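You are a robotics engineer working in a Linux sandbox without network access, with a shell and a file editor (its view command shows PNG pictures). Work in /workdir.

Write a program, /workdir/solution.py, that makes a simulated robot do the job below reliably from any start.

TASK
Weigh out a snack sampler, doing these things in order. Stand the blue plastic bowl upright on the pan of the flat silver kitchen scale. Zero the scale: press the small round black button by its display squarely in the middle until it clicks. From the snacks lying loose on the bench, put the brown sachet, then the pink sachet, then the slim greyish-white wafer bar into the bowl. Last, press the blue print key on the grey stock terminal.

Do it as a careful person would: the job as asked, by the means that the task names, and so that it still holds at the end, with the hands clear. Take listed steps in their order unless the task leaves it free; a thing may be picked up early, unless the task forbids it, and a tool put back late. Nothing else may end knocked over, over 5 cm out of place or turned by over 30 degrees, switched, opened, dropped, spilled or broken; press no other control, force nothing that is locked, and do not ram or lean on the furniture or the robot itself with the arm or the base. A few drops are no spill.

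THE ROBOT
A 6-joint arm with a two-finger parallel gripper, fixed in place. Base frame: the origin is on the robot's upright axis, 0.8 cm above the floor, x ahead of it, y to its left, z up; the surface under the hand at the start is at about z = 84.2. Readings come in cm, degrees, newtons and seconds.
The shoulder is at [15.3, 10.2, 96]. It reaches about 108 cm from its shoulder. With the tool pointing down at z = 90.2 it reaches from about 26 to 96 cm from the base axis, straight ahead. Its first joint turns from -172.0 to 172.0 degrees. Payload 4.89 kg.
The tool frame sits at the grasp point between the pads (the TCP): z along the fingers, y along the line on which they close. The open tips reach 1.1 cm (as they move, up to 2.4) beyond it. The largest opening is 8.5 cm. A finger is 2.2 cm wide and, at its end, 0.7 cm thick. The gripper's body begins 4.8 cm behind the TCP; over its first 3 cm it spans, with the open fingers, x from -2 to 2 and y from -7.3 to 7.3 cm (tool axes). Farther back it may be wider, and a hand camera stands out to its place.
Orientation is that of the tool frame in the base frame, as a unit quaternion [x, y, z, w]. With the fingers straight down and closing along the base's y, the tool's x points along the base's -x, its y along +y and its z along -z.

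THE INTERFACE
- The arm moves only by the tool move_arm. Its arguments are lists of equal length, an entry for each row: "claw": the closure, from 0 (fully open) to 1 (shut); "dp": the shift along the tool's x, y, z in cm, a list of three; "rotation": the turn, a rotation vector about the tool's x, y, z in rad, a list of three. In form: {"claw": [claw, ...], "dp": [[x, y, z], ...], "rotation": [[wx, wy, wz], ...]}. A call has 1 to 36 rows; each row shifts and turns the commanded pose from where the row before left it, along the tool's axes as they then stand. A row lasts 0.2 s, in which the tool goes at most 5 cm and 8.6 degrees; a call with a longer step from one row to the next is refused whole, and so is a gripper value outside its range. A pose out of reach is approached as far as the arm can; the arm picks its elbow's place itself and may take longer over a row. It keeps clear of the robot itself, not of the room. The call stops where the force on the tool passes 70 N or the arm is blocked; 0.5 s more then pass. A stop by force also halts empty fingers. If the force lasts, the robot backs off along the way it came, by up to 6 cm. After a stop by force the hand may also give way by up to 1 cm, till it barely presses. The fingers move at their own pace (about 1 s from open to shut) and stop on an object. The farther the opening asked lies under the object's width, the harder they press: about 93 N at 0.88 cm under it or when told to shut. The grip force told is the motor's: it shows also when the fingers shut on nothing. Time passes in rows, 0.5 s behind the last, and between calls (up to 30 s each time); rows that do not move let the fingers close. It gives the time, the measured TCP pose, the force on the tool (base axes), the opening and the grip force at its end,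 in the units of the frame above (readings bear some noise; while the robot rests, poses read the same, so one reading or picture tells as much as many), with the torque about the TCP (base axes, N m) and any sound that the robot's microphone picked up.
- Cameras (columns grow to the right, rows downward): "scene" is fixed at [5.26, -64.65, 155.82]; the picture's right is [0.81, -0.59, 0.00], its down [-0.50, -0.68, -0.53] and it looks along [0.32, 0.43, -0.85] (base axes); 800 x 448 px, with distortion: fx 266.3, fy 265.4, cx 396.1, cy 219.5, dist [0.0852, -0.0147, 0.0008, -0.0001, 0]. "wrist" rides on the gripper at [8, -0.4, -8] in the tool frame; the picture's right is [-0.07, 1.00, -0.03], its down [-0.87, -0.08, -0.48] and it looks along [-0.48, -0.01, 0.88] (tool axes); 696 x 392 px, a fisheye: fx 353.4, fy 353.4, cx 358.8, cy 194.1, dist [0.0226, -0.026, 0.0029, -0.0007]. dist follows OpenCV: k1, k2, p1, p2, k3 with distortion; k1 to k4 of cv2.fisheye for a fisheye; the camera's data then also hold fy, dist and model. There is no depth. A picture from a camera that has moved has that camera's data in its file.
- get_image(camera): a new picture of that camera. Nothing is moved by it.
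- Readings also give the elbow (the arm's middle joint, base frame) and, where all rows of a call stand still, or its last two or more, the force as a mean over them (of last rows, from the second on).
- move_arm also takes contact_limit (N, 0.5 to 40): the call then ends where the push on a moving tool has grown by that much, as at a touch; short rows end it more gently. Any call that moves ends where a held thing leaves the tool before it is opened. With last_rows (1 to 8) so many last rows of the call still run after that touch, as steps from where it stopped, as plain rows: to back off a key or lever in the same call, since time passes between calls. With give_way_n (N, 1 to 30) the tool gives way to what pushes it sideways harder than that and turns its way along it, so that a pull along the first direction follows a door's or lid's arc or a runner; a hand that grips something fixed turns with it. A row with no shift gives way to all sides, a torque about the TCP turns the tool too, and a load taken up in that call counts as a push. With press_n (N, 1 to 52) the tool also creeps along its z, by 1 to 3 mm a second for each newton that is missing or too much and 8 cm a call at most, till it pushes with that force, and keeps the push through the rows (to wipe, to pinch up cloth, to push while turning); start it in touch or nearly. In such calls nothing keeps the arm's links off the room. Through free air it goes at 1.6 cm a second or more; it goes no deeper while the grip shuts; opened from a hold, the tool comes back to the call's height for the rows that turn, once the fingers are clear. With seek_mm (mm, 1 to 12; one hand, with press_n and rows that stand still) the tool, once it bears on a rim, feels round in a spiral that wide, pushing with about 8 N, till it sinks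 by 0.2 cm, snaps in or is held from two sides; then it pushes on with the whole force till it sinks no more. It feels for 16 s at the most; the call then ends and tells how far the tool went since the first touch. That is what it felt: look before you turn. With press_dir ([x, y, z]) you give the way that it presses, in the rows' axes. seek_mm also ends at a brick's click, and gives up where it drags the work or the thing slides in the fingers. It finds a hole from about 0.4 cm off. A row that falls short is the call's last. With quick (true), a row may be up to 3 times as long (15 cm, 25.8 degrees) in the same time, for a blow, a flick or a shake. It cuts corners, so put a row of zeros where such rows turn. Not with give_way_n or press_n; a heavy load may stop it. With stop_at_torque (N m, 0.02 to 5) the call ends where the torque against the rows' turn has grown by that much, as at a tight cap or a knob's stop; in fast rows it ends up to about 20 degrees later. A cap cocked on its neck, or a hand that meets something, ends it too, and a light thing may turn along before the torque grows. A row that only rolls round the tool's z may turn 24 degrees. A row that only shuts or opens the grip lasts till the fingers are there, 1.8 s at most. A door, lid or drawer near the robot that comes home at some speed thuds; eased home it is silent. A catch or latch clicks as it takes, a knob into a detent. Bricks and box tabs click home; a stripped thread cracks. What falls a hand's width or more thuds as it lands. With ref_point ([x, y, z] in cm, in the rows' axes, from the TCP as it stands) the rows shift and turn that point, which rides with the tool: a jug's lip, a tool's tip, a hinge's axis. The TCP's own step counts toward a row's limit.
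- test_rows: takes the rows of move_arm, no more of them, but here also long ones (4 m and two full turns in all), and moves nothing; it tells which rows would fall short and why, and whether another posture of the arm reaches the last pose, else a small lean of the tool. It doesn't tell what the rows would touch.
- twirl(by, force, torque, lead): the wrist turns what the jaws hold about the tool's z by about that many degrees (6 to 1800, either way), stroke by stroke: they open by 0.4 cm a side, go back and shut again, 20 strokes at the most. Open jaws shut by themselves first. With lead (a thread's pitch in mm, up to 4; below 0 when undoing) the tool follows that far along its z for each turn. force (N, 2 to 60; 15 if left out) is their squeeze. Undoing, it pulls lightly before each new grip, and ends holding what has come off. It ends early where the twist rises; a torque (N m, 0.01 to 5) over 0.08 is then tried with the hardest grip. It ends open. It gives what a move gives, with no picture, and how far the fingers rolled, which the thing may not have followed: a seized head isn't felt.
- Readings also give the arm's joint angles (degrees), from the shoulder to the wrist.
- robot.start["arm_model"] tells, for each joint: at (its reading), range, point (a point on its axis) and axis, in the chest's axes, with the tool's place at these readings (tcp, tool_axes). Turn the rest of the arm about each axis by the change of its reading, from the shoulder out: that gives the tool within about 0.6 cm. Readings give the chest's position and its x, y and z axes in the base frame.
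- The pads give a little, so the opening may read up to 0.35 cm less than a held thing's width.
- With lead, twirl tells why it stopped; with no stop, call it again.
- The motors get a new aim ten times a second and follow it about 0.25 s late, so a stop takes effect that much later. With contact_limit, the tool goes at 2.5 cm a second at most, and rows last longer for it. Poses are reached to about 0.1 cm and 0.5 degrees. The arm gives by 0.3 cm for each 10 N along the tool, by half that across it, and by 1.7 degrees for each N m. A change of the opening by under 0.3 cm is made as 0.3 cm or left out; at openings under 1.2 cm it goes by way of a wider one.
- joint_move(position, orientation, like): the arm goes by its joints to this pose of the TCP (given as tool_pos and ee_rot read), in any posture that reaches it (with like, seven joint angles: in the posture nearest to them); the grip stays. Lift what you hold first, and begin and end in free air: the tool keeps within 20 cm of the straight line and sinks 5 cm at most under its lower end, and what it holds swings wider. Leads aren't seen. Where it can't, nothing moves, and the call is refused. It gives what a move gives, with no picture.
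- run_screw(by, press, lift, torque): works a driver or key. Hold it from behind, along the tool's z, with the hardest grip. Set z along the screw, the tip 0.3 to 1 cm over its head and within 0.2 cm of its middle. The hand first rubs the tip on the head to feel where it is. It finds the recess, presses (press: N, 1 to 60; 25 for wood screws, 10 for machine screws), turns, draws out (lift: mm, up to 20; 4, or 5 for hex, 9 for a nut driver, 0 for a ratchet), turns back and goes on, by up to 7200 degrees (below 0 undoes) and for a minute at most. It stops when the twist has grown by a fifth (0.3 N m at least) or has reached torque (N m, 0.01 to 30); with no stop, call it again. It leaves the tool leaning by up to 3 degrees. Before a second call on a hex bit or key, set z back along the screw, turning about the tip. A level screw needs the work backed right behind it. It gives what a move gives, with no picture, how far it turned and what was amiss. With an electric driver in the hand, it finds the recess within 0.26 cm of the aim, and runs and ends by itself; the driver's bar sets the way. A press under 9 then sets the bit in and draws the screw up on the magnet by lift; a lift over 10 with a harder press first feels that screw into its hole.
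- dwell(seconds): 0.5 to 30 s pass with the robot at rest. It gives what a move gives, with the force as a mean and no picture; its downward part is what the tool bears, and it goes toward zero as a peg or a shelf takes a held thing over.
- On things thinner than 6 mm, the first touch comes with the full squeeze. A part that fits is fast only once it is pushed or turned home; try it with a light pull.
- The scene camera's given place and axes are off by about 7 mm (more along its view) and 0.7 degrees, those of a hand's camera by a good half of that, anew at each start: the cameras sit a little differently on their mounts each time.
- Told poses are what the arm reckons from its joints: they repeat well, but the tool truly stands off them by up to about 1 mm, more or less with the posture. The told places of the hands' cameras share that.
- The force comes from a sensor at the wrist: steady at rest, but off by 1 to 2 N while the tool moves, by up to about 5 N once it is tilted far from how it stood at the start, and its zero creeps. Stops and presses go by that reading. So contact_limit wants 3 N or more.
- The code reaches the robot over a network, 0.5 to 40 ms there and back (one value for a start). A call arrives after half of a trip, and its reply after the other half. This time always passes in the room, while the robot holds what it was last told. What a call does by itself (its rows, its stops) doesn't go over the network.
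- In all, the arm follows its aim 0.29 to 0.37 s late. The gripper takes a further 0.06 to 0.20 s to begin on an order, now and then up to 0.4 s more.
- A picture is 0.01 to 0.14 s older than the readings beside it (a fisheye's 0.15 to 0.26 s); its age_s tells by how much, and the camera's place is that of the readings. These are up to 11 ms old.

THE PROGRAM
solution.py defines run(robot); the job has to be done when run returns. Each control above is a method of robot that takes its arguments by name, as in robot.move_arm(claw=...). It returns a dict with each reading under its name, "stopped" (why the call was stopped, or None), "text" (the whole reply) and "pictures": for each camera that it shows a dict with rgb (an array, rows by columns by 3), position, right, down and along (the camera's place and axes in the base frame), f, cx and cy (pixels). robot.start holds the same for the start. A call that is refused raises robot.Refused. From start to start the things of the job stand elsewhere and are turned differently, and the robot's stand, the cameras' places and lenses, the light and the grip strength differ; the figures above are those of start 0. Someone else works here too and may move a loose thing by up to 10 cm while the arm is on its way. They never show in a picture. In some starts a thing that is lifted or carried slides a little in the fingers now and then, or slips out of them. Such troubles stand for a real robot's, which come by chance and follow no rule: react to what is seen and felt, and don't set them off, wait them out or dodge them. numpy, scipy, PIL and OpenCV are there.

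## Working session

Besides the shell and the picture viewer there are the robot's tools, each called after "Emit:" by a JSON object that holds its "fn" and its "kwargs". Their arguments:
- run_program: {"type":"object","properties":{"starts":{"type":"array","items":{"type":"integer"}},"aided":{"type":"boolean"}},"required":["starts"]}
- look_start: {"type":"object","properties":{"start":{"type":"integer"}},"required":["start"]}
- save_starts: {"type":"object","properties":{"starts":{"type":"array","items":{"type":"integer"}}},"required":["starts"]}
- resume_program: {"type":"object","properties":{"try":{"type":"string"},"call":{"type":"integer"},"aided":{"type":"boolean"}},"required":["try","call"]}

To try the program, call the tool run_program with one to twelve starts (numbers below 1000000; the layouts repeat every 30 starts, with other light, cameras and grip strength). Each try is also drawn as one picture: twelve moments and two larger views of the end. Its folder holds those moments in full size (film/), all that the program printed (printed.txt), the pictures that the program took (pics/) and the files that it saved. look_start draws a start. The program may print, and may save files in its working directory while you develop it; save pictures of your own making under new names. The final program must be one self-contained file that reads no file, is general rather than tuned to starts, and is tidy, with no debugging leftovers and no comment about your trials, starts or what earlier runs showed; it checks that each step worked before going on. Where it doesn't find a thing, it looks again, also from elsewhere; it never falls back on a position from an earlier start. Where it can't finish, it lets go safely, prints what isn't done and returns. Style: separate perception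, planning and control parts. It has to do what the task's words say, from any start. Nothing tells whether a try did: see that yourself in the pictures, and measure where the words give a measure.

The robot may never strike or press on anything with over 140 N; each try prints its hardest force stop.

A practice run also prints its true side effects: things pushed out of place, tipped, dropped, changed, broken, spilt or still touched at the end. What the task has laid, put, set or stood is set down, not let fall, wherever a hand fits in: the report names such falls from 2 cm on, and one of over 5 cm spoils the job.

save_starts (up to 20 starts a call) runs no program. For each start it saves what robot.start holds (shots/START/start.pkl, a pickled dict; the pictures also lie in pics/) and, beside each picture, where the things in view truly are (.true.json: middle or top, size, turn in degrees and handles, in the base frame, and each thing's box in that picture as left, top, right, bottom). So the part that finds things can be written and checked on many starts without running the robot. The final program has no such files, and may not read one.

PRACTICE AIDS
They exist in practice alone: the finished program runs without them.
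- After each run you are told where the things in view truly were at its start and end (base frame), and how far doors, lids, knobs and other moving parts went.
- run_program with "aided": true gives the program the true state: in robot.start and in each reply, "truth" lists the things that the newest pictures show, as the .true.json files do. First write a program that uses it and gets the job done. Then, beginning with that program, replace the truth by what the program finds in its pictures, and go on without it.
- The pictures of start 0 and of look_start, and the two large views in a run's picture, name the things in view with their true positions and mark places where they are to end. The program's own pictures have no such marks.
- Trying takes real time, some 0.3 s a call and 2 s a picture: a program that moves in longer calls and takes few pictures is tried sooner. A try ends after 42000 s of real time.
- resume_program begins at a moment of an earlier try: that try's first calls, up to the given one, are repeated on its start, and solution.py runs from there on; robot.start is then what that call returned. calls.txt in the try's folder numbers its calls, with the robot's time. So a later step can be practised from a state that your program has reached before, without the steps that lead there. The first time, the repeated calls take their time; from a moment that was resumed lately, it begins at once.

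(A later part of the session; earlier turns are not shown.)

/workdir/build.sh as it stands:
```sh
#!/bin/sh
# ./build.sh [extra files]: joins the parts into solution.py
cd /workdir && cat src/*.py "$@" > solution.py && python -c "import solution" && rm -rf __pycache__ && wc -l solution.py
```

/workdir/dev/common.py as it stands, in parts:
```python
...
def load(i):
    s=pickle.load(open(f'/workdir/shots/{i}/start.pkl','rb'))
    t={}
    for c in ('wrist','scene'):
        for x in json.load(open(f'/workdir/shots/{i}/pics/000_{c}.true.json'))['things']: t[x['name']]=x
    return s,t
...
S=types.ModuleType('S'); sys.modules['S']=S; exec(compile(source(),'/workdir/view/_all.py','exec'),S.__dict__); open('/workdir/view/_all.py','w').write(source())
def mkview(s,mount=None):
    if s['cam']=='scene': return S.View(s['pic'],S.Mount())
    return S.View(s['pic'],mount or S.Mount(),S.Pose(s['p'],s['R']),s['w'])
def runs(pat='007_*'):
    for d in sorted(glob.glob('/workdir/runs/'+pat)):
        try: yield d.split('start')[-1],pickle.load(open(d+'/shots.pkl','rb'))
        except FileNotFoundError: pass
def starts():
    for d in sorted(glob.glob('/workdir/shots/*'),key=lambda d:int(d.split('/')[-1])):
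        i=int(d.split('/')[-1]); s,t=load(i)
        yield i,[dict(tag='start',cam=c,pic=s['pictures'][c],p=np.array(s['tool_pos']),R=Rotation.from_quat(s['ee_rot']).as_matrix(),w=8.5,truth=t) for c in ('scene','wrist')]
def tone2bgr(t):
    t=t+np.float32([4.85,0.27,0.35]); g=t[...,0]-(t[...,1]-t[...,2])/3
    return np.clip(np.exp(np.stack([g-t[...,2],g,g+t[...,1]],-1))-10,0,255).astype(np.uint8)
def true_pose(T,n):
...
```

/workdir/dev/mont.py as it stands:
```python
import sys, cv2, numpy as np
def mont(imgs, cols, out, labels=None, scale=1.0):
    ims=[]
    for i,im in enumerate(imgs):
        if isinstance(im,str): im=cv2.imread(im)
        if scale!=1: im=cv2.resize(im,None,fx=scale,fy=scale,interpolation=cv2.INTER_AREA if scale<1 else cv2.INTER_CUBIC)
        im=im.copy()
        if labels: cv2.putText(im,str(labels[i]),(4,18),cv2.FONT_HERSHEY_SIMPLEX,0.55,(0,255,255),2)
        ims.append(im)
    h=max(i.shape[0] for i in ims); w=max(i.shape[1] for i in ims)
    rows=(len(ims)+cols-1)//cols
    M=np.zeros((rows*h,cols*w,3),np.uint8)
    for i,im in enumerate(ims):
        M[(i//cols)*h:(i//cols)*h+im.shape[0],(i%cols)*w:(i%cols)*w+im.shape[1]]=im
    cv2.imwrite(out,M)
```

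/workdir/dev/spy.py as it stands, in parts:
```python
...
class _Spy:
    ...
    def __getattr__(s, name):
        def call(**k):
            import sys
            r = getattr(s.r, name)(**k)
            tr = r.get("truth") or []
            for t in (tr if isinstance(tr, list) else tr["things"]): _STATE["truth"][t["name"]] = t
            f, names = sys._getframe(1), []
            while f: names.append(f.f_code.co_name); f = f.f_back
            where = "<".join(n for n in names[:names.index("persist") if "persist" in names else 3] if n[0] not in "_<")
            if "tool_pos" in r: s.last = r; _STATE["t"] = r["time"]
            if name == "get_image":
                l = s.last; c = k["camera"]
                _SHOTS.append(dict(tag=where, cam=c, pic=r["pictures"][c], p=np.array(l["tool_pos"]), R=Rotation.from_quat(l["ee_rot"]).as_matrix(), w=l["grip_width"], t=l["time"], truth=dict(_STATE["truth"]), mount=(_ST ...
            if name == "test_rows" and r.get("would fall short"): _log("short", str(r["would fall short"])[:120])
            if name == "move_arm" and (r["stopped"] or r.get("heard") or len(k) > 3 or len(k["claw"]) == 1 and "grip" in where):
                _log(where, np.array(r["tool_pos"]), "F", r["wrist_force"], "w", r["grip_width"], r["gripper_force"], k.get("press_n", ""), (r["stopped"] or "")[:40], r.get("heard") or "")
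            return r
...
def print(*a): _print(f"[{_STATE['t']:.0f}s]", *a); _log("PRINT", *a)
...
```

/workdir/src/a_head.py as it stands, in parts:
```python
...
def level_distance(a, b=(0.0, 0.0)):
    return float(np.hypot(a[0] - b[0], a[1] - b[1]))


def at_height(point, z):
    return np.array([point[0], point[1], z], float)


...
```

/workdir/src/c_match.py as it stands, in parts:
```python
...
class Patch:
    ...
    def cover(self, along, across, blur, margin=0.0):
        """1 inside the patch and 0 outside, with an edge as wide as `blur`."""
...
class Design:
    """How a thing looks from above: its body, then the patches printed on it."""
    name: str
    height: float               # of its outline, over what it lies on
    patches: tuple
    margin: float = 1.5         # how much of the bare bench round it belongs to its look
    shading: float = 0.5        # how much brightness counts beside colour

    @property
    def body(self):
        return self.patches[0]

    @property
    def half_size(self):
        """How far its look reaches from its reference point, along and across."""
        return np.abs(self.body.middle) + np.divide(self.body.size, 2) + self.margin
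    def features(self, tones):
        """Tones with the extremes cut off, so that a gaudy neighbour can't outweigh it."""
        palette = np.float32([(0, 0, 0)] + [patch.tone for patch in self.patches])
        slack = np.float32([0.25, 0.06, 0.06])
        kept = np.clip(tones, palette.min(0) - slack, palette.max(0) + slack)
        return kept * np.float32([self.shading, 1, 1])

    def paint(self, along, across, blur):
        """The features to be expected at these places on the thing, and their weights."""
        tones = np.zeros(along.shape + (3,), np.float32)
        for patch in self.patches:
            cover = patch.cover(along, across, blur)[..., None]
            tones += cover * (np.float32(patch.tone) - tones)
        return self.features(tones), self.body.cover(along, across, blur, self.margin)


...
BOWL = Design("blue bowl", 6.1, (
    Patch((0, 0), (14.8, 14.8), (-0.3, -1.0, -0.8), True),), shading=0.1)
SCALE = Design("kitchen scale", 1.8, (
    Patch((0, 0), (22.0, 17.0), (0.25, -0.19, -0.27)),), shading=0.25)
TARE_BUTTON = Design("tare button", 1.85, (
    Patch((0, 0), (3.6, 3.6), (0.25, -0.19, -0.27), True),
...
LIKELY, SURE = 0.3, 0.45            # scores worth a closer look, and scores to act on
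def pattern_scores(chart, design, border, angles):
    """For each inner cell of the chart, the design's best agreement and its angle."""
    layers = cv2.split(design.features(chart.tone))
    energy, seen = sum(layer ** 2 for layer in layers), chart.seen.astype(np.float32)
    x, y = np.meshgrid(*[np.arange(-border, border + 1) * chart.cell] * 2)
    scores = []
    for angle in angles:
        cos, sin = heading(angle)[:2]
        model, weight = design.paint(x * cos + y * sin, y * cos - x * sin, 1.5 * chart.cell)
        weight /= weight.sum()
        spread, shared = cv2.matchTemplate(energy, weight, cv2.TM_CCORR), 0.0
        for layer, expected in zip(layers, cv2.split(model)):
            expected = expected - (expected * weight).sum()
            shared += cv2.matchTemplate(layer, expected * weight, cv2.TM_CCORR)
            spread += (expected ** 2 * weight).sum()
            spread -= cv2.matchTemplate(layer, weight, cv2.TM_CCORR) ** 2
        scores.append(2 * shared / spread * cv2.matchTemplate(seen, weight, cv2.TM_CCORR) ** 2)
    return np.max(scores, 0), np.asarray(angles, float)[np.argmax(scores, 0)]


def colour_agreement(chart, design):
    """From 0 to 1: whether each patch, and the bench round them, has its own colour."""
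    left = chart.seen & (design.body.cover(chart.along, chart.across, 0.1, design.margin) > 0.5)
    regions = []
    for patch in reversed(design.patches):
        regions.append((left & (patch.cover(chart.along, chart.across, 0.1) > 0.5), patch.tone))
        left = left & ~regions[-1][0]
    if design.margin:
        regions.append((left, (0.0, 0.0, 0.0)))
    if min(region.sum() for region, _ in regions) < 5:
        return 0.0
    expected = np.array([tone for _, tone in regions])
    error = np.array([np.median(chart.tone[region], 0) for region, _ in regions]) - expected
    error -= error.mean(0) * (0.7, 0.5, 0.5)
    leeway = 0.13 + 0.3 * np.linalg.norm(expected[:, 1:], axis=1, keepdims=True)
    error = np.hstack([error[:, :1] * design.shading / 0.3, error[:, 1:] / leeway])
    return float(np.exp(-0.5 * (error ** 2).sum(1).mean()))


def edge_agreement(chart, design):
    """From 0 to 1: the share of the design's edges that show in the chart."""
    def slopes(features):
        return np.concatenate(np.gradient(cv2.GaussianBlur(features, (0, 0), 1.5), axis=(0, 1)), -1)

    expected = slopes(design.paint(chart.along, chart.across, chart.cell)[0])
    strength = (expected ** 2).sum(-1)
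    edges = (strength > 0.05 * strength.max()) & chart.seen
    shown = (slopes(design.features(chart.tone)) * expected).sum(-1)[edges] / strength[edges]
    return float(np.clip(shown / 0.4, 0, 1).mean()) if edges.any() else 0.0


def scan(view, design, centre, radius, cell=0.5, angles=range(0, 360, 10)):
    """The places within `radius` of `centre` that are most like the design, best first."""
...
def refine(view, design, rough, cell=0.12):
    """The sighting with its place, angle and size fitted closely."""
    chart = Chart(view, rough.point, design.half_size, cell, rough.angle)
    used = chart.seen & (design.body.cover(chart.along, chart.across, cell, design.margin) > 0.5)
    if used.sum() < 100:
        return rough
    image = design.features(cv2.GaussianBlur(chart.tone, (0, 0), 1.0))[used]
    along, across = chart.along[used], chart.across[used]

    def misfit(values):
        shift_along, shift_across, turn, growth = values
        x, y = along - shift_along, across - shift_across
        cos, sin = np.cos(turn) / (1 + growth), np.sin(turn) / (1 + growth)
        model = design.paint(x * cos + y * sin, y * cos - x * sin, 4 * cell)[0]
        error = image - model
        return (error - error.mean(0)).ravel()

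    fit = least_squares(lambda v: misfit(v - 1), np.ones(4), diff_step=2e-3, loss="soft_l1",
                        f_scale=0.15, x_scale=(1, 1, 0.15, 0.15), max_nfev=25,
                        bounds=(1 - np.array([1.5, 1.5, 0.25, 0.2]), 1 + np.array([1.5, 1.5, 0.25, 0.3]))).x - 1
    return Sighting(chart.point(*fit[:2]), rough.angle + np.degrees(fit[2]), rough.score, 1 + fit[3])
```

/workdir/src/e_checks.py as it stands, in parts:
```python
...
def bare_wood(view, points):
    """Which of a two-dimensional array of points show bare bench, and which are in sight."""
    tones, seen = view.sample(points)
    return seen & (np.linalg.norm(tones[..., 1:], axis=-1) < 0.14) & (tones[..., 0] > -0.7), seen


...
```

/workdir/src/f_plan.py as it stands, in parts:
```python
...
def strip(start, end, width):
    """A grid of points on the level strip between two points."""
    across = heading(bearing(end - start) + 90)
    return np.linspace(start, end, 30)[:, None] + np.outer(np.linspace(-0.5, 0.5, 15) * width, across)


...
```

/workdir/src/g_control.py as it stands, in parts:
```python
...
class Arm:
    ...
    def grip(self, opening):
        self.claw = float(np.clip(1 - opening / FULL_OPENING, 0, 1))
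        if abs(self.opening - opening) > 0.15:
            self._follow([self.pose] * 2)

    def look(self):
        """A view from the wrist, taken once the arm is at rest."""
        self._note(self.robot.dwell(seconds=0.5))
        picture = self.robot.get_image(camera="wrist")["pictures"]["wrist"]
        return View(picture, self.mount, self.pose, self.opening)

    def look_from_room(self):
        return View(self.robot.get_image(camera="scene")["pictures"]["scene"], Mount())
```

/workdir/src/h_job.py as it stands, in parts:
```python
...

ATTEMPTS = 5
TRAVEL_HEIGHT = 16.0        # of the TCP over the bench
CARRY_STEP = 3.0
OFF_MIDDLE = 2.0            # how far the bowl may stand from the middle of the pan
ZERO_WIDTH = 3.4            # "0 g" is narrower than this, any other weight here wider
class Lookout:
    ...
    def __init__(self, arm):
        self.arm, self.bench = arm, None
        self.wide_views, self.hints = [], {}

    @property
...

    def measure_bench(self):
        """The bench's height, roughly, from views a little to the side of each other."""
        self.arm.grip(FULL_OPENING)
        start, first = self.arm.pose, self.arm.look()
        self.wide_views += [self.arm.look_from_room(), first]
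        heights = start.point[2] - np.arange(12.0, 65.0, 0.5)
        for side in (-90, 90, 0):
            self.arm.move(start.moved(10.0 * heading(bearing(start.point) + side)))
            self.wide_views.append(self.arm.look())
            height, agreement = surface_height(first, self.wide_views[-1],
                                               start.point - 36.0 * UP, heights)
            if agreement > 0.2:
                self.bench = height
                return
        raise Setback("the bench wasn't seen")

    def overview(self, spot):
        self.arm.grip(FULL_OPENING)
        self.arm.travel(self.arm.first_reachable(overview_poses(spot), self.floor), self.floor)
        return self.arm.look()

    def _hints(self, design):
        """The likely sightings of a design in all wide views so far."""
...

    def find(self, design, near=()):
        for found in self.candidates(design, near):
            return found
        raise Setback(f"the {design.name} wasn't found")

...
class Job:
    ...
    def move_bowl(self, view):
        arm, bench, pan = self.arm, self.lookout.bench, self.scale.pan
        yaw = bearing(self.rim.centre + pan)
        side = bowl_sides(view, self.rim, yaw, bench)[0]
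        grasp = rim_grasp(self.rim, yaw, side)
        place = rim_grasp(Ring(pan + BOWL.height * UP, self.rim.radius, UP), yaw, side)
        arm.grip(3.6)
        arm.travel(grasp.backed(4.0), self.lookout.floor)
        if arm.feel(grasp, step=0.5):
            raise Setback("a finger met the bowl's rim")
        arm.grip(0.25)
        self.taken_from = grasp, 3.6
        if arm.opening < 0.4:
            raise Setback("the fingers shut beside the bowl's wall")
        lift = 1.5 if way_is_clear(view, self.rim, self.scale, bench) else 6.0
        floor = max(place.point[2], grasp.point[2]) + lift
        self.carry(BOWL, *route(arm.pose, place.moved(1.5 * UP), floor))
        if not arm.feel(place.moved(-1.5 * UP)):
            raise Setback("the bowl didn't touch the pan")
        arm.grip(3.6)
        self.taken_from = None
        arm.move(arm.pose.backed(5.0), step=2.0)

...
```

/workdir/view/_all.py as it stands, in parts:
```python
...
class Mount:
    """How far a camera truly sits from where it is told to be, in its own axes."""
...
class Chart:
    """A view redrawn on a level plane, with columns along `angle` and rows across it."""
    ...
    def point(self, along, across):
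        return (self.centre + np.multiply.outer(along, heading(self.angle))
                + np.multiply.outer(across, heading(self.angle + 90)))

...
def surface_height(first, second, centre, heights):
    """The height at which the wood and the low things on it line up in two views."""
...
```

Emit:
{"fn": "run_program", "kwargs": {"starts": [0,61,4], "aided": true}}

```text
start 0: the program did not end by itself; ended at 474 s after 609 calls; force stops 0; side effects: none; picture: runs/009_start0/film.png
truly, at the start (base frame, cm): plastic bowl middle [48.7, -7.2, 87.2], turned -127.0 degrees; kitchen scale pan top [40.3, -40.9, 86.0], turned -132.0 degrees; kitchen scale tare button middle [28.9, -38.1, 86.1], slid to -0.0 (shut 0.0, open 0.2); cocoa biscuit sachet middle [16.3, -68.9, 85.0], turned 121.0 degrees; sugar cracker sachet middle [66.6, 10.7, 85.0], turned 36.0 degrees; coconut wafer bar middle [60.0, -12.6, 85.1], turned -59.0 degrees; print key middle [77.9, -44.6, 88.5], slid to -0.0 (shut 0.0, open 0.3); checked cloth middle [66.4, -36.0, 86.2], its own corners [[73.3, -44.1, 84.4], [61.7, -45.0, 84.5], [56.8, -27.5, 84.4], [77.9, -36.3, 88.6]], 36% lying open; kitchen scale middle [39.0, -39.7, 85.1], turned -132.0 degrees
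truly, at the end (base frame, cm): plastic bowl middle [40.6, -41.2, 89.0], turned -131.0 degrees; kitchen scale pan top [40.3, -40.9, 86.0], turned -132.0 degrees; kitchen scale tare button middle [28.9, -38.1, 86.1], slid to -0.0 (shut 0.0, open 0.2); cocoa biscuit sachet middle [16.3, -68.9, 85.0], turned 121.0 degrees; sugar cracker sachet middle [66.6, 10.7, 85.0], turned 36.0 degrees; coconut wafer bar middle [60.0, -12.6, 85.1], turned -59.0 degrees; print key middle [77.9, -44.6, 88.5], slid to -0.0 (shut 0.0, open 0.3); vanilla wafer box middle [81.0, -15.6, 85.8], turned -142.0 degrees; lid middle [102.8, -14.0, 105.2], turned -153.0 degrees; stock card middle [89.3, -4.6, 84.2], turned 145.0 degrees; checked cloth middle [66.4, -36.0, 86.2], its own corners [[73.3, -44.1, 84.4], [61.7, -45.0, 84.5], [56.8, -27.5, 84.4], [77.9, -36.3, 88.6]], 36% lying open; clear key middle [83.9, -37.1, 88.5], slid to -0.0 (shut 0.0, open 0.3); water bottle middle [102.8, -14.0, 94.8], turned -153.0 degrees; save key middle [80.9, -40.8, 88.5], slid to -0.0 (shut 0.0, open 0.3)
truly, parts that move: kitchen scale tare button slides from 0 (shut) to 2 (open) mm: -0 at the start, -0 to -0 on the way, -0 at the end; print key slides from 0 (shut) to 3 (open) mm: -0 at the start, -0 to -0 on the way, -0 at the end; scanner trigger slides from 0 (shut) to 4 (open) mm: -0 at the start, -0 to -0 on the way, -0 at the end; save key slides from 0 (shut) to 3 (open) mm: -0 at the start, -0 to -0 on the way, -0 at the end; foot charging pin slides from 0 (shut) to 3 (open) mm: -0 at the start, -0 to -0 on the way, -0 at the end; clear key slides from 0 (shut) to 3 (open) mm: -0 at the start, -0 to -0 on the way, -0 at the end; minus key slides from 0 (shut) to 3 (open) mm: -0 at the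 start, -0 to -0 on the way, -0 at the end; plus key slides from 0 (shut) to 3 (open) mm: -0 at the start, -0 to -0 on the way, -0 at the end
[168s] Setback while trying to stand the bowl on the scale: the blue bowl wasn't found
[287s] Setback while trying to stand the bowl on the scale: the blue bowl wasn't found
[414s] Setback while trying to stand the bowl on the scale: the blue bowl wasn't found

start 61: the program ran to its end; ended at 639 s after 794 calls; force stops 0; side effects: none; picture: runs/009_start61/film.png
truly, at the start (base frame, cm): plastic bowl middle [54.2, -11.3, 87.4], turned -21.0 degrees; kitchen scale pan top [42.4, -37.1, 86.1], turned -137.0 degrees; kitchen scale tare button middle [31.3, -33.1, 86.2], slid to -0.0 (shut 0.0, open 0.2); cocoa biscuit sachet middle [11.7, -63.7, 85.2], turned -125.0 degrees; sugar cracker sachet middle [80.4, 24.8, 85.2], turned -55.0 degrees; coconut wafer bar middle [59.0, 2.4, 85.2], turned -156.0 degrees; print key middle [80.2, -43.5, 88.6], slid to -0.0 (shut 0.0, open 0.3); kitchen scale middle [41.1, -35.7, 85.2], turned -137.0 degrees; scanner trigger middle [48.6, -60.4, 87.6], slid to -0.0 (shut 0.0, open 0.4); barcode scanner middle [46.6, -60.0, 87.6], turned -125.0 degrees; chocolate wafer box middle [33.8, -75.5, 85.9], turned -142.0 degrees; checked cloth middle [69.4, -34.1, 86.4], its own corners [[75.6, -42.7, 84.6], [64.0, -42.7, 84.7], [60.4, -24.9, 84.6], [80.8, -35.2, 88.7]], 36% lying open
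truly, at the end (base frame, cm): plastic bowl middle [42.6, -37.0, 89.2], turned -26.0 degrees; kitchen scale pan top [42.4, -37.1, 86.1], turned -137.0 degrees; kitchen scale tare button middle [31.3, -33.1, 86.2], slid to -0.0 (shut 0.0, open 0.2); cocoa biscuit sachet middle [11.7, -63.7, 85.2], turned -125.0 degrees; sugar cracker sachet middle [80.4, 24.8, 85.2], turned -55.0 degrees; coconut wafer bar middle [59.0, 2.4, 85.2], turned -156.0 degrees; print key middle [80.2, -43.5, 88.6], slid to -0.0 (shut 0.0, open 0.3); lid middle [102.9, -19.4, 105.3], turned -117.0 degrees; clear key middle [86.7, -36.4, 88.6], slid to -0.0 (shut 0.0, open 0.3); vanilla wafer box middle [80.8, -17.2, 85.9], turned -120.0 degrees; checked cloth middle [69.4, -34.1, 86.4], its own corners [[75.6, -42.7, 84.6], [64.0, -42.7, 84.7], [60.4, -24.9, 84.6], [80.8, -35.2, 88.7]], 36% lying open; save key middle [83.5, -39.9, 88.6], slid to -0.0 (shut 0.0, open 0.3); minus key middle [88.1, -40.8, 88.6], slid to -0.0 (shut 0.0, open 0.3); plus key middle [84.7, -44.5, 88.6], slid to -0.0 (shut 0.0, open 0.3); water bottle middle [102.9, -19.4, 95.0], turned -117.0 degrees; terminal power switch middle [92.7, -43.4, 89.1], slid to 1.6 (shut 0.0, open 1.6)
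truly, parts that move: kitchen scale tare button slides from 0 (shut) to 2 (open) mm: -0 at the start, -0 to -0 on the way, -0 at the end; print key slides from 0 (shut) to 3 (open) mm: -0 at the start, -0 to -0 on the way, -0 at the end; scanner trigger slides from 0 (shut) to 4 (open) mm: -0 at the start, -0 to -0 on the way, -0 at the end; save key slides from 0 (shut) to 3 (open) mm: -0 at the start, -0 to -0 on the way, -0 at the end; clear key slides from 0 (shut) to 3 (open) mm: -0 at the start, -0 to -0 on the way, -0 at the end; plus key slides from 0 (shut) to 3 (open) mm: -0 at the start, -0 to -0 on the way, -0 at the end; minus key slides from 0 (shut) to 3 (open) mm: -0 at the start, -0 to -0 on the way, -0 at the end; spray bottle trigger turns from 0 (shut) to 20 (open) degrees: -0 at the start, -0 to -0 on the way, -0 at the end
[159s] Setback while trying to stand the bowl on the scale: the blue bowl wasn't found
[266s] Setback while trying to stand the bowl on the scale: the blue bowl wasn't found
[384s] Setback while trying to stand the bowl on the scale: the blue bowl wasn't found
[508s] Setback while trying to stand the bowl on the scale: the blue bowl wasn't found
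[636s] Setback while trying to stand the bowl on the scale: the blue bowl wasn't found
[639s] Not done: stand the bowl on the scale; zero the scale; put the brown sachet into the bowl; put the pink sachet into the bowl; put the wafer bar into the bowl; press the print key

start 4: the program did not end by itself; ended at 290 s after 421 calls; force stops 0; side effects: none; picture: runs/009_start4/film.png
truly, at the start (base frame, cm): plastic bowl middle [54.4, -5.9, 87.5], turned -73.0 degrees; kitchen scale pan top [38.7, -37.5, 86.3], turned -137.0 degrees; kitchen scale tare button middle [27.5, -33.7, 86.4], slid to -0.0 (shut 0.0, open 0.2); cocoa biscuit sachet middle [7.9, -59.6, 85.3], turned -113.0 degrees; sugar cracker sachet middle [85.3, 11.1, 85.3], turned 166.0 degrees; coconut wafer bar middle [67.9, 6.9, 85.4], turned -42.0 degrees; print key middle [75.3, -45.5, 88.8], slid to -0.0 (shut 0.0, open 0.3); kitchen scale middle [37.4, -36.2, 85.4], turned -137.0 degrees; checked cloth middle [64.9, -35.5, 86.5], its own corners [[70.7, -44.4, 84.8], [59.1, -43.8, 84.8], [56.5, -25.9, 84.8], [76.3, -37.2, 88.9]], 36% lying open
truly, at the end (base frame, cm): plastic bowl middle [38.9, -37.5, 89.3], turned -74.0 degrees; kitchen scale pan top [38.7, -37.5, 86.3], turned -137.0 degrees; kitchen scale tare button middle [27.5, -33.7, 86.4], slid to -0.0 (shut 0.0, open 0.2); cocoa biscuit sachet middle [7.9, -59.6, 85.3], turned -113.0 degrees; sugar cracker sachet middle [85.3, 11.1, 85.3], turned 166.0 degrees; coconut wafer bar middle [67.9, 6.9, 85.4], turned -42.0 degrees; print key middle [75.3, -45.5, 88.8], slid to -0.0 (shut 0.0, open 0.3); scanner trigger middle [38.5, -60.5, 87.8], slid to -0.0 (shut 0.0, open 0.4); barcode scanner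 middle [37.3, -58.9, 87.8], turned -165.0 degrees; kitchen scale middle [37.4, -36.2, 85.4], turned -137.0 degrees; checked cloth middle [64.9, -35.5, 86.5], its own corners [[70.7, -44.4, 84.8], [59.1, -43.8, 84.8], [56.5, -25.9, 84.8], [76.3, -37.2, 88.9]], 36% lying open; save key middle [78.7, -42.1, 88.8], slid to -0.0 (shut 0.0, open 0.3); plus key middle [79.7, -46.7, 88.8], slid to -0.0 (shut 0.0, open 0.3); chocolate wafer box middle [26.0, -70.1, 86.1], turned -157.0 degrees
truly, parts that move: kitchen scale tare button slides from 0 (shut) to 2 (open) mm: -0 at the start, -0 to -0 on the way, -0 at the end; print key slides from 0 (shut) to 3 (open) mm: -0 at the start, -0 to -0 on the way, -0 at the end; scanner trigger slides from 0 (shut) to 4 (open) mm: -0 at the start, -0 to -0 on the way, -0 at the end; save key slides from 0 (shut) to 3 (open) mm: -0 at the start, -0 to -0 on the way, -0 at the end; clear key slides from 0 (shut) to 3 (open) mm: -0 at the start, -0 to -0 on the way, -0 at the end; plus key slides from 0 (shut) to 3 (open) mm: -0 at the start, -0 to -0 on the way, -0 at the end; minus key slides from 0 (shut) to 3 (open) mm: -0 at the start, -0 to -0 on the way, -0 at the end; top bench drawer slides from 0 (shut) to 495 (open) mm: 0 at the start, 0 to 0 on the way, 0 at the end
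[155s] Setback while trying to stand the bowl on the scale: the blue bowl wasn't found
[260s] Setback while trying to stand the bowl on the scale: the blue bowl wasn't found
```

```bash
cd /workdir; head -50 runs/009_start61/log.txt | cut -c1-230; ls -la runs/009_start0 runs/009_start4; tail -3 runs/009_start4/printed.txt; tail -3 runs/009_start4/calls.txt | cut -c1-200; free -m
```

```text
   3.5 #2   surface_height (85.890, 0.794)
   8.8 #3   scan kitchen scale (S[ 40.7  -35.45  87.69] a130 s0.63 z1.00, S[ 43.5  -39.65  87.69] a130 s0.25 z1.00)
   8.8 #3   refine kitchen scale S[ 40.71 -35.68  87.69] a132 s0.63 z0.94
  11.9 #4   find_scale Scale[ 30.59 -32.73  87.69] a-47 pan[ 41.7  -36.59  87.64]
  35.3 #10  calibrate (M[ 0.3  -0.15 -0.15][-0.15 -0.07  0.13], [ 31.28 -33.12  86.29], 0.550)
  35.3 #10  find_scale Scale[ 31.31 -33.14  86.29] a-47 pan[ 42.43 -37.    86.24]
  38.8 #11  scan blue bowl (S[ 54.25 -11.31  90.54] a0 s0.82 z1.00, S[58.8  -9.21 90.54] a0 s0.04 z1.00)
  38.8 #11  refine blue bowl S[ 54.14 -11.27  90.54] a0 s0.82 z1.01
  41.4 #12  fit_ring (R[ 54.23 -11.29  90.25] r7.39 t0.2, 1.000)
  41.4 #12  bowl_sides (-90, 90)
  43.2 #12  grip<move_bowl<stand_bowl [ 52.56 -18.74 106.92] F [0.1, -0.5, 0.4] w 3.6 0.1   
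  47.2 #12  feel<move_bowl<stand_bowl [ 51.14 -17.65  90.07] F [0.1, -0.7, 0.3] w 3.55 0.1   
  49.1 #12  grip<move_bowl<stand_bowl [ 51.14 -17.64  90.08] F [-0.1, -0.8, 0.2] w 0.45 88.6   
  49.1 #12  way_is_clear True
  54.9 #12  feel<move_bowl<stand_bowl [ 39.19 -43.23  91.84] F [-0.5, -0.7, 0.5] w 0.45 88.5  stopped in row 11: the force on the tool 
  56.4 #12  grip<move_bowl<stand_bowl [ 39.19 -43.23  91.84] F [-0.4, -0.4, -0.1] w 3.6 0.1   
  59.4 #12  grip<overview<candidates<find<find_bowl<stand_bowl [ 38.47 -44.71  96.56] F [0.1, -0.4, -0.3] w 8.53 0.0   
  62.3 #13  scan blue bowl (S[ 43.1  -37.67  90.54] a0 s0.20 z1.00, S[ 45.9  -41.87  90.54] a0 s0.06 z1.00)
  65.4 #14  scan blue bowl (S[45.5  -0.46 90.54] a0 s0.00 z1.00)
  68.2 #16  scan blue bowl (S[ 77.   -14.9   90.54] a0 s0.01 z1.00)
  71.2 #18  scan blue bowl (S[58.8  18.05 90.54] a0 s0.00 z1.00)
  74.3 #20  scan blue bowl (S[42.3   5.1  90.54] a0 s0.00 z1.00)
  77.5 #22  scan blue bowl (S[48.95 16.35 90.54] a0 s0.00 z1.00)
  80.5 #24  scan blue bowl (S[25.45 21.95 90.54] a0 s0.00 z1.00)
  84.0 #26  scan blue bowl (S[36.35 49.3  90.54] a0 s0.00 z1.00)
  86.9 #28  scan blue bowl (S[37.4  67.2  90.54] a0 s0.00 z1.00)
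  89.7 #30  scan blue bowl (S[71.05 56.35 90.54] a0 s0.00 z1.00)
  92.6 #32  scan blue bowl (S[68.6  37.75 90.54] a0 s0.00 z1.00)
  96.4 #34  scan blue bowl (S[74.55 38.75 90.54] a0 s0.01 z1.00)
  99.2 #36  scan blue bowl (S[77.75 34.2  90.54] a0 s0.01 z1.00)
 102.1 #38  scan blue bowl (S[88.95 -1.55 90.54] a0 s0.00 z1.00)
 105.0 #40  scan blue bowl (S[ 81.25 -15.95  90.54] a0 s0.01 z1.00, S[88.6  -4.4  90.54] a0 s0.01 z1.00)
 109.2 #42  scan blue bowl (S[ 67.2  -34.9   90.54] a0 s0.01 z1.00)
 112.1 #44  scan blue bowl (S[ 67.2  -36.7   90.54] a0 s0.01 z1.00, S[ 78.05 -59.1   90.54] a0 s0.00 z1.00)
 115.0 #46  scan blue bowl (S[ 45.45 -40.55  90.54] a0 s0.12 z1.00, S[ 49.3  -37.05  90.54] a0 s0.02 z1.00)
 118.2 #48  scan blue bowl (S[ 40.15 -40.55  90.54] a0 s0.01 z1.00)
 122.3 #50  scan blue bowl (S[ 41.9  -37.35  90.54] a0 s0.07 z1.00, S[ 38.4  -33.5   90.54] a0 s0.01 z1.00)
 126.6 #52  scan blue bowl (S[  0.55 -43.35  90.54] a0 s0.00 z1.00)
 129.9 #54  scan blue bowl (S[ 15.95 -82.6   90.54] a0 s0.04 z1.00)
 129.9 #55  short row 2 (row 2: the arm would meet the robot's body; short by 6.2 cm and 5.0 degrees; no clear posture reaches the last po
 129.9 #55  short row 2 (row 2: the arm would meet the robot's body; short by 5.8 cm and 6.0 degrees; no clear posture reaches the last po
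 129.9 #55  short row 2 (row 2: the arm would meet the robot's body; short by 4.5 cm and 5.0 degrees; no clear posture reaches the last po
 133.5 #57  scan blue bowl (S[ 23.35 -82.25  90.54] a0 s0.01 z1.00)
 137.5 #59  scan blue bowl (S[ 51.05 -80.15  90.54] a0 s0.02 z1.00)
 140.4 #61  scan blue bowl (S[ 77.35 -60.2   90.54] a0 s0.00 z1.00)
 145.3 #63  scan blue bowl (S[ 24.05 -84.75  90.54] a0 s0.01 z1.00)
 148.3 #65  scan blue bowl (S[  10.   -100.15   90.54] a0 s0.02 z1.00, S[ 17.35 -84.05  90.54] a0 s0.02 z1.00)
 151.2 #67  scan blue bowl (S[-12.45 -93.85  90.54] a0 s0.00 z1.00)
 158.9 #69  scan blue bowl (S[ 91.4  -31.4   90.54] a0 s0.01 z1.00)
 158.9 #70  PRINT Setback while trying to stand the bowl on the scale: the blue bowl wasn't found
runs/009_start0:
total 1516
drwxr-xr-x  4 agent agent    4096 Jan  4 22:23 .
drwxr-xr-x 22 agent agent    4096 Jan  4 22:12 ..
-rw-r--r--  1 agent agent   12546 Jan  1  1970 calls.txt
drwxr-xr-x  2 agent agent    4096 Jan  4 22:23 film
-rw-r--r--  1 agent agent 1436564 Jan  1  1970 film.png
drwxr-xr-x  2 agent agent   20480 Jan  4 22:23 pics
-rw-r--r--  1 agent agent     261 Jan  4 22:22 printed.txt
-rw-r--r--  1 agent agent   58273 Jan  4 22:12 solution.py

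runs/009_start4:
total 1308
drwxr-xr-x  4 agent agent    4096 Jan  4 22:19 .
drwxr-xr-x 22 agent agent    4096 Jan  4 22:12 ..
-rw-r--r--  1 agent agent    8639 Jan  1  1970 calls.txt
drwxr-xr-x  2 agent agent    4096 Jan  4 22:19 film
-rw-r--r--  1 agent agent 1236005 Jan  1  1970 film.png
drwxr-xr-x  2 agent agent   12288 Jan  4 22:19 pics
-rw-r--r--  1 agent agent     174 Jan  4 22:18 printed.txt
-rw-r--r--  1 agent agent   58273 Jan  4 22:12 solution.py
[155s] Setback while trying to stand the bowl on the scale: the blue bowl wasn't found
[260s] Setback while trying to stand the bowl on the scale: the blue bowl wasn't found
419 285.9 s get_image
420 287.1 s test_rows
421 289.5 s move_arm
               total        used        free      shared  buff/cache   available
Mem:            3983         329        3358          13         517        3654
Swap:              0           0           0
```

```bash
cd /workdir && grep "^grip" runs/005_start4/printed.txt | head -5 | cut -c1-150; grep "^grip" runs/004_start0/printed.txt | head -5 | cut -c1-150; python - <<'EOF'
s=open('/workdir/src/c_match.py').read()
s=s.replace('''    margin: float = 1.5         # how much of the bare bench round it belongs to its look
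    shading: float = 0.5        # how much brightness counts beside colour
''','''    margin: float = 1.5         # how much of the ground round it belongs to its look
    shading: float = 0.5        # how much brightness counts beside colour
    hollow: float = 0.0         # within this radius it may hold anything
    on_wood: bool = True        # whether the ground has to be the bare bench
''')
s=s.replace('''    def paint(self, along, across, blur):
        """The features to be expected at these places on the thing, and their weights."""
''','''    def weight(self, along, across, blur=0.1):
        """1 at the places that belong to its look, 0 elsewhere."""
        return (self.body.cover(along, across, blur, self.margin)
                * (np.hypot(along, across) >= self.hollow))

    def paint(self, along, across, blur):
        """The features to be expected at these places on the thing."""
''')
s=s.replace("        return self.features(tones), self.body.cover(along, across, blur, self.margin)\n","        return self.features(tones)\n")
s=s.replace('''        model, weight = design.paint(x * cos + y * sin, y * cos - x * sin, 1.5 * chart.cell)
''','''        places = (x * cos + y * sin, y * cos - x * sin, 1.5 * chart.cell)
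        model, weight = design.paint(*places), design.weight(*places)
''')
s=s.replace("(design.body.cover(chart.along, chart.across, 0.1, design.margin) > 0.5)","(design.weight(chart.along, chart.across) > 0.5)")
s=s.replace("(design.body.cover(chart.along, chart.across, cell, design.margin) > 0.5)","(design.weight(chart.along, chart.across) > 0.5)")
s=s.replace("    if design.margin:\n","    if design.margin and design.on_wood:\n")
s=s.replace("design.paint(chart.along, chart.across, chart.cell)[0]","design.paint(chart.along, chart.across, chart.cell)").replace("4 * cell)[0]","4 * cell)")
s=s.replace("True),), shading=0.1)","True),), shading=0.1, hollow=5.0, on_wood=False)")
s=s.replace('Design("tare button", 1.85','Design("tare button", 1.97')
open('/workdir/src/c_match.py','w').write(s)
EOF
cat dev/t_match2.py; cd dev; cat > t_bowl.py <<'EOF'
from common import *
tr=[];fa=[]
def one(i,s):
    T=s['truth']
    if 'plastic bowl' not in T: return
    c,_=true_pose(T,'bowl'); v=mkview(s)
    cen,r=((s['p'],45) if s['cam']=='wrist' else ((0,0),105))
    f=S.scan(v,S.BOWL,S.at_height(cen,c[2]),r)
    t=[x.score for x in f if S.level_distance(x.point,c)<(4 if s['cam']=='wrist' else 9)]; o=[x.score for x in f if S.level_distance(x.point,c)>12]
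    vis=S.Chart(v,c,7,0.5).seen.mean()
    if vis>0.97: tr.append((round(max(t+[0]),2),i,s['cam'],s['tag'][:12]))
    fa.append((round(max(o+[0]),2),i,s['cam'],s['tag'][:12]))
for i,sh in list(starts())[:30]:
    for s in sh: one(i,s)
for i,sh in runs():
    for s in sh:
        if s['tag'].startswith('high'): one(i,s)
print(sorted(tr)[:14]); print(sorted(fa)[::-1][:12]); tr.clear()
for i,sh in runs('005*'):
    for s in sh[5:]: one(i,s)
print(tr)
EOF
python t_bowl.py
```

```text
grip 2 t 8.4 [59.05 -0.39 90.51] F [0.5, 0.7, 1.1] T [-0.08, 0.03, 0.04] w 1.96 0.1  
grip 1.2 t 9.4 [59.05 -0.39 90.51] F [0.3, 0.7, 1.1] T [-0.07, -0.01, 0.05] w 1.15 0.0  
grip 0.8 t 10.8 [59.05 -0.39 90.51] F [0.5, 0.8, 1.0] T [-0.09, 0.02, 0.05] w 0.76 0.1  
grip 0.5 t 12.2 [59.05 -0.39 90.49] F [0.4, 0.8, 0.9] T [-0.07, -0.01, 0.05] w 0.56 5.7  
grip 0.2 t 13.4 [59.05 -0.39 90.48] F [0.8, 0.6, 0.8] T [-0.03, 0.04, 0.04] w 0.56 57.3  
grip 7.5 t 1.0 [ 51.09 -23.08 121.5 ] F [0.1, -0.2, 0.2] T [0.02, -0.01, 0.0] w 7.51 0.0  
grip 6 t 2.2 [ 51.09 -23.08 121.5 ] F [-0.2, 0.2, 0.3] T [-0.02, -0.03, -0.01] w 6.05 0.1  
grip 4 t 3.5 [ 51.09 -23.08 121.5 ] F [0.0, -0.2, 0.2] T [0.02, -0.02, 0.0] w 4.03 0.1  
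grip 2 t 4.7 [ 51.09 -23.08 121.5 ] F [0.2, 0.2, 0.1] T [-0.03, 0.02, -0.01] w 2.04 0.0  
grip 1 t 5.7 [ 51.09 -23.08 121.5 ] F [0.1, 0.0, -0.4] T [0.0, 0.0, 0.0] w 1.03 0.0  
from common import *
import time,collections
D=dict(brown=(S.BROWN_SACHET,'cocoa'),pink=(S.PINK_SACHET,'sugar'),bar=(S.WAFER_BAR,'cocon'),key=(S.PRINT_KEY,'print'),bowl=(S.BOWL,'plastic'),scale=(S.SCALE,'kitchen'))
res=collections.defaultdict(list); t0=time.time(); bad=[]
for i,sh in runs():
    for s in sh[1:14]:
        v=mkview(s); z0=s['truth']['kitchen scale pan']['top'][2]-1.8
        for n,(d,tag) in D.items():
            c,a=true_pose(s['truth'],n)
            if tag in s['tag']:
                g=S.scan(v,d,S.at_height(c,z0+d.height),4)[0]; res[n+' '+s['tag'][:4]].append(g.score)
            if 'close' in s['tag']: continue
            g=[g for g in S.scan(v,d,S.at_height(s['p'],z0+d.height),45,cell=0.7,angles=range(0,360,15)) if S.level_distance(g.point,c)>10]
            if not g: continue
            g=g[0]; res[n+' false'].append(g.score); bad.append((g.score,n,v,g))
for n in sorted(res): print(n,np.sort(res[n])[-12:])
print(time.time()-t0)
ims=[];L=[]
for n in D:
    for sc,_,v,g in sorted([b for b in bad if b[1]==n],key=lambda b:-b[0])[:6]:
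        ims.append(tone2bgr(S.Chart(v,g.point,(15,10),0.15,g.angle).tone)); L.append(f'{n} {sc:.2f}')
mont(ims,6,'../view/a.png',L)Traceback (most recent call last):
  File "/workdir/dev/t_bowl.py", line 18, in <module>
    print(sorted(tr)[:14]); print(sorted(fa)[::-1][:12]); tr.clear()
          ~~~~~~^^^^
TypeError: '<' not supported between instances of 'str' and 'int'
```

```bash
cd /workdir/dev; sed -i 's/^def one(i,s):/def one(i,s):\n    i=str(i)/' t_bowl.py; python t_bowl.py; cat > t_sweep.py <<'EOF'
from common import *
sh=pickle.load(open('/workdir/runs/009_start61/shots.pkl','rb'))[:70]
V=[mkview(s,S.Mount(*s['mount'])) for s in sh if 'calib' not in s['tag'] and 'scale_near' not in s['tag'] and (s['cam']=='wrist' or s['t']<3)]
ch=[S.Chart(v,[30,0,84.3],(85,120),0.4) for v in V]
acc=sum(c.tone for c in ch)/np.maximum(sum(c.seen for c in ch),1)[...,None]
W=[S.bare_wood(v,c.point(c.along,c.across)) for v,c in zip(V,ch)]
def sh_(W): return cv2.cvtColor((255*sum(w for w,_ in W)/np.maximum(sum(s for _,s in W),1)).astype(np.uint8),cv2.COLOR_GRAY2BGR)
mont([tone2bgr(acc.astype(np.float32))[::-1],sh_(W)[::-1],sh_(W[:5])[::-1]],3,'../view/a.png')
EOF
python t_sweep.py
```

```text
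[(0.5, '10', 'scene', 'start'), (0.57, '28', 'scene', 'start'), (0.61, '2', 'scene', 'start'), (0.62, '13', 'scene', 'start'), (0.63, '7', 'scene', 'start'), (0.65, '9', 'scene', 'start'), (0.66, '18', 'scene', 'start'), (0.67, '21', 'scene', 'start'), (0.67, '24', 'scene', 'start'), (0.69, '29', 'scene', 'start'), (0.72, '27', 'scene', 'start'), (0.74, '16', 'scene', 'start'), (0.76, '4', 'scene', 'start'), (0.8, '0', 'scene', 'start')]
[(0.37, '25', 'scene', 'start'), (0.33, '27', 'scene', 'start'), (0.31, '13', 'scene', 'start'), (0.3, '18', 'scene', 'start'), (0.27, '4', 'scene', 'start'), (0.27, '29', 'scene', 'start'), (0.26, '3', 'wrist', 'start'), (0.25, '7', 'scene', 'start'), (0.25, '24', 'scene', 'start'), (0.21, '9', 'scene', 'start'), (0.21, '8', 'scene', 'start'), (0.21, '26', 'scene', 'start')]
[(0.76, '4', 'wrist', ''), (0.74, '4', 'wrist', '')]
```

View /workdir/view/a.png

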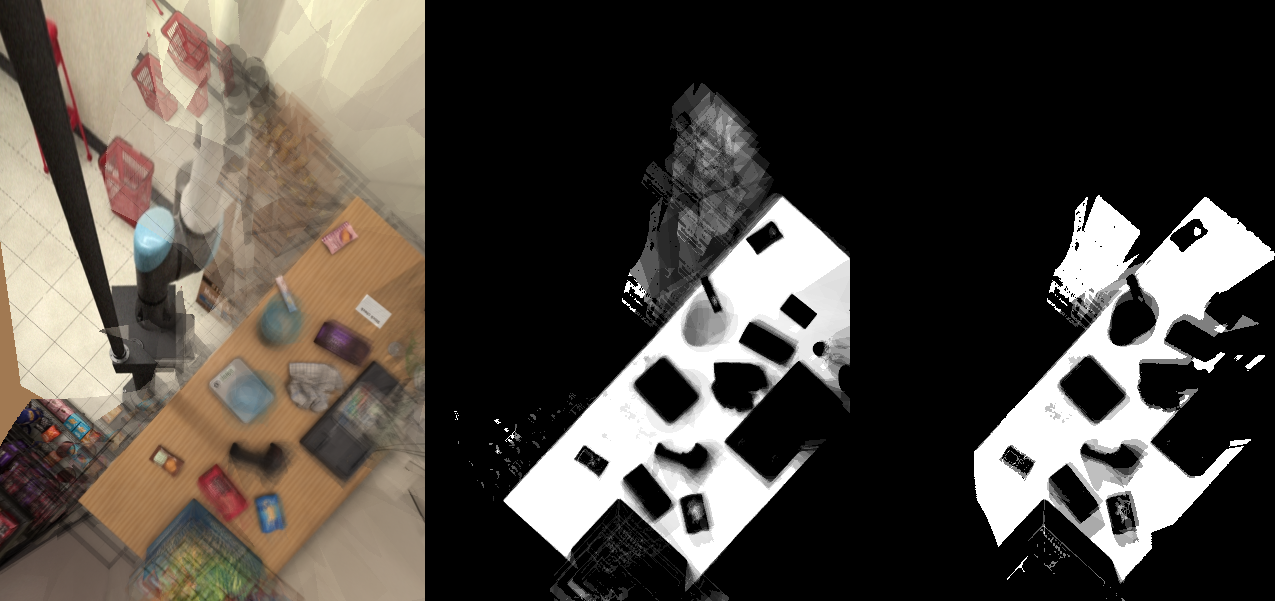

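```bash
cd /workdir && cat > dev/ed.py <<'EOF'
def sub(path, old, new, count=1):
    path='/workdir/src/'+path if not path.startswith('/') else path
    s=open(path).read()
    assert s.count(old)>=1, ('missing', old[:60])
    assert count!=1 or s.count(old)==1, ('several', old[:60])
    open(path,'w').write(s.replace(old,new))
def between(path, start, end, new):
    path='/workdir/src/'+path if not path.startswith('/') else path
    s=open(path).read(); a=s.index(start); b=s.index(end,a+1) if end else len(s)
    open(path,'w').write(s[:a]+new+s[b:])
EOF
cd dev && python - <<'EOF'
from ed import *
sub('h_job.py',"        self.wide_views, self.hints = [], {}\n","        self.wide_views = {}        # the latest views from afar, each with its scans by design\n")
sub('h_job.py','''    def measure_bench(self):''','''    def remember(self, view):
        self.wide_views[view] = {}
        if len(self.wide_views) > VIEWS_KEPT:
            del self.wide_views[next(iter(self.wide_views))]
        return view

    def measure_bench(self):''')
sub('h_job.py','''        start, first = self.arm.pose, self.arm.look()
        self.wide_views += [self.arm.look_from_room(), first]
''','''        self.remember(self.arm.look_from_room())
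        start, first = self.arm.pose, self.remember(self.arm.look())
''')
sub('h_job.py','''            self.wide_views.append(self.arm.look())
            height, agreement = surface_height(first, self.wide_views[-1],
''','''            height, agreement = surface_height(first, self.remember(self.arm.look()),
''')
between('h_job.py','        return self.arm.look()\n\n    def _hints','    def find(self','''        return self.remember(self.arm.look())

    def _hints(self, design):
        """Where the wide views show something like the design, likeliest first."""
        found = []
        for view, scans in self.wide_views.items():
            if design not in scans:
                centre, radius = (view.tool.point, 45.0) if view.tool else ((0.0, 0.0), FARTHEST)
                scans[design] = scan(view, design, at_height(centre, self.bench + design.height), radius)
            found += [sighting for sighting in scans[design] if sighting.score > LIKELY
                      and NEAREST < level_distance(sighting.point) < FARTHEST]
        return [sighting.point for sighting in sorted(found, key=lambda s: -s.score)]

    def _shows_bench(self, spot):
        """Whether the wide views agree that there is wood round the spot."""
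        square = strip(spot - (12.0, 0.0, 0.0), spot + (12.0, 0.0, 0.0), 24.0)
        wood, seen = np.sum([bare_wood(view, square) for view in self.wide_views], 0)
        return np.mean(wood > 0.7 * seen) > 0.25

    def _leads(self, design, near):
        """Spots to look at: where the thing last was, where views hint at it, the whole bench."""
        grid = [np.array([x, y, self.bench]) for x, y in product(range(-90, 91, 20), repeat=2)
                if NEAREST < np.hypot(x, y) < FARTHEST]
        visited, asked_room = [], False

        def unvisited(spots, apart):
            return [s for s in spots if all(level_distance(s, v) > apart for v in visited)]

        while len(visited) < VIEWS_KEPT:
            spots = unvisited(near, 6.0) or unvisited(self._hints(design), 6.0)
            if not spots and not asked_room:
                asked_room = bool(self.remember(self.arm.look_from_room()))
                continue
            spots = spots or sorted(filter(self._shows_bench, unvisited(grid, 11.0)),
                                    key=lambda spot: level_distance(spot, self.arm.pose.point))
            if not spots:
                return
            visited.append(spots[0])
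            yield at_height(spots[0], self.bench + design.height)

    def candidates(self, design, near=()):
        """Good sightings of the design from above, each with its view."""
        for spot in self._leads(design, near):
            try:
                view = self.overview(spot)
            except Setback:
                continue
            sighting = scan(view, design, spot, 14.0, cell=0.35)[0]
            if sighting.score > SURE:
                yield refine(view, design, sighting, 0.25), view

''')
sub('h_job.py',"ATTEMPTS = 5\n","ATTEMPTS = 5\nVIEWS_KEPT = 30\nNEAREST, FARTHEST = 32.0, 103.0     # from the robot's axis, where things are looked for\n")
sub('h_job.py','''        arm.grip(0.25)
        self.taken_from = grasp, 3.6
        if arm.opening < 0.4:
''','''        arm.grip(0.3)
        self.taken_from = grasp, 3.6
        if arm.grip_force < 8.0:
''')
sub('/workdir/dev/spy.py','if name == "get_image":','if name == "get_image" and len(_SHOTS) < 110:')
EOF
cd .. && ./build.sh dev/spy.py; rm -rf runs/009_start0/pics runs/009_start4/pics
```

```text
1295 solution.py
```

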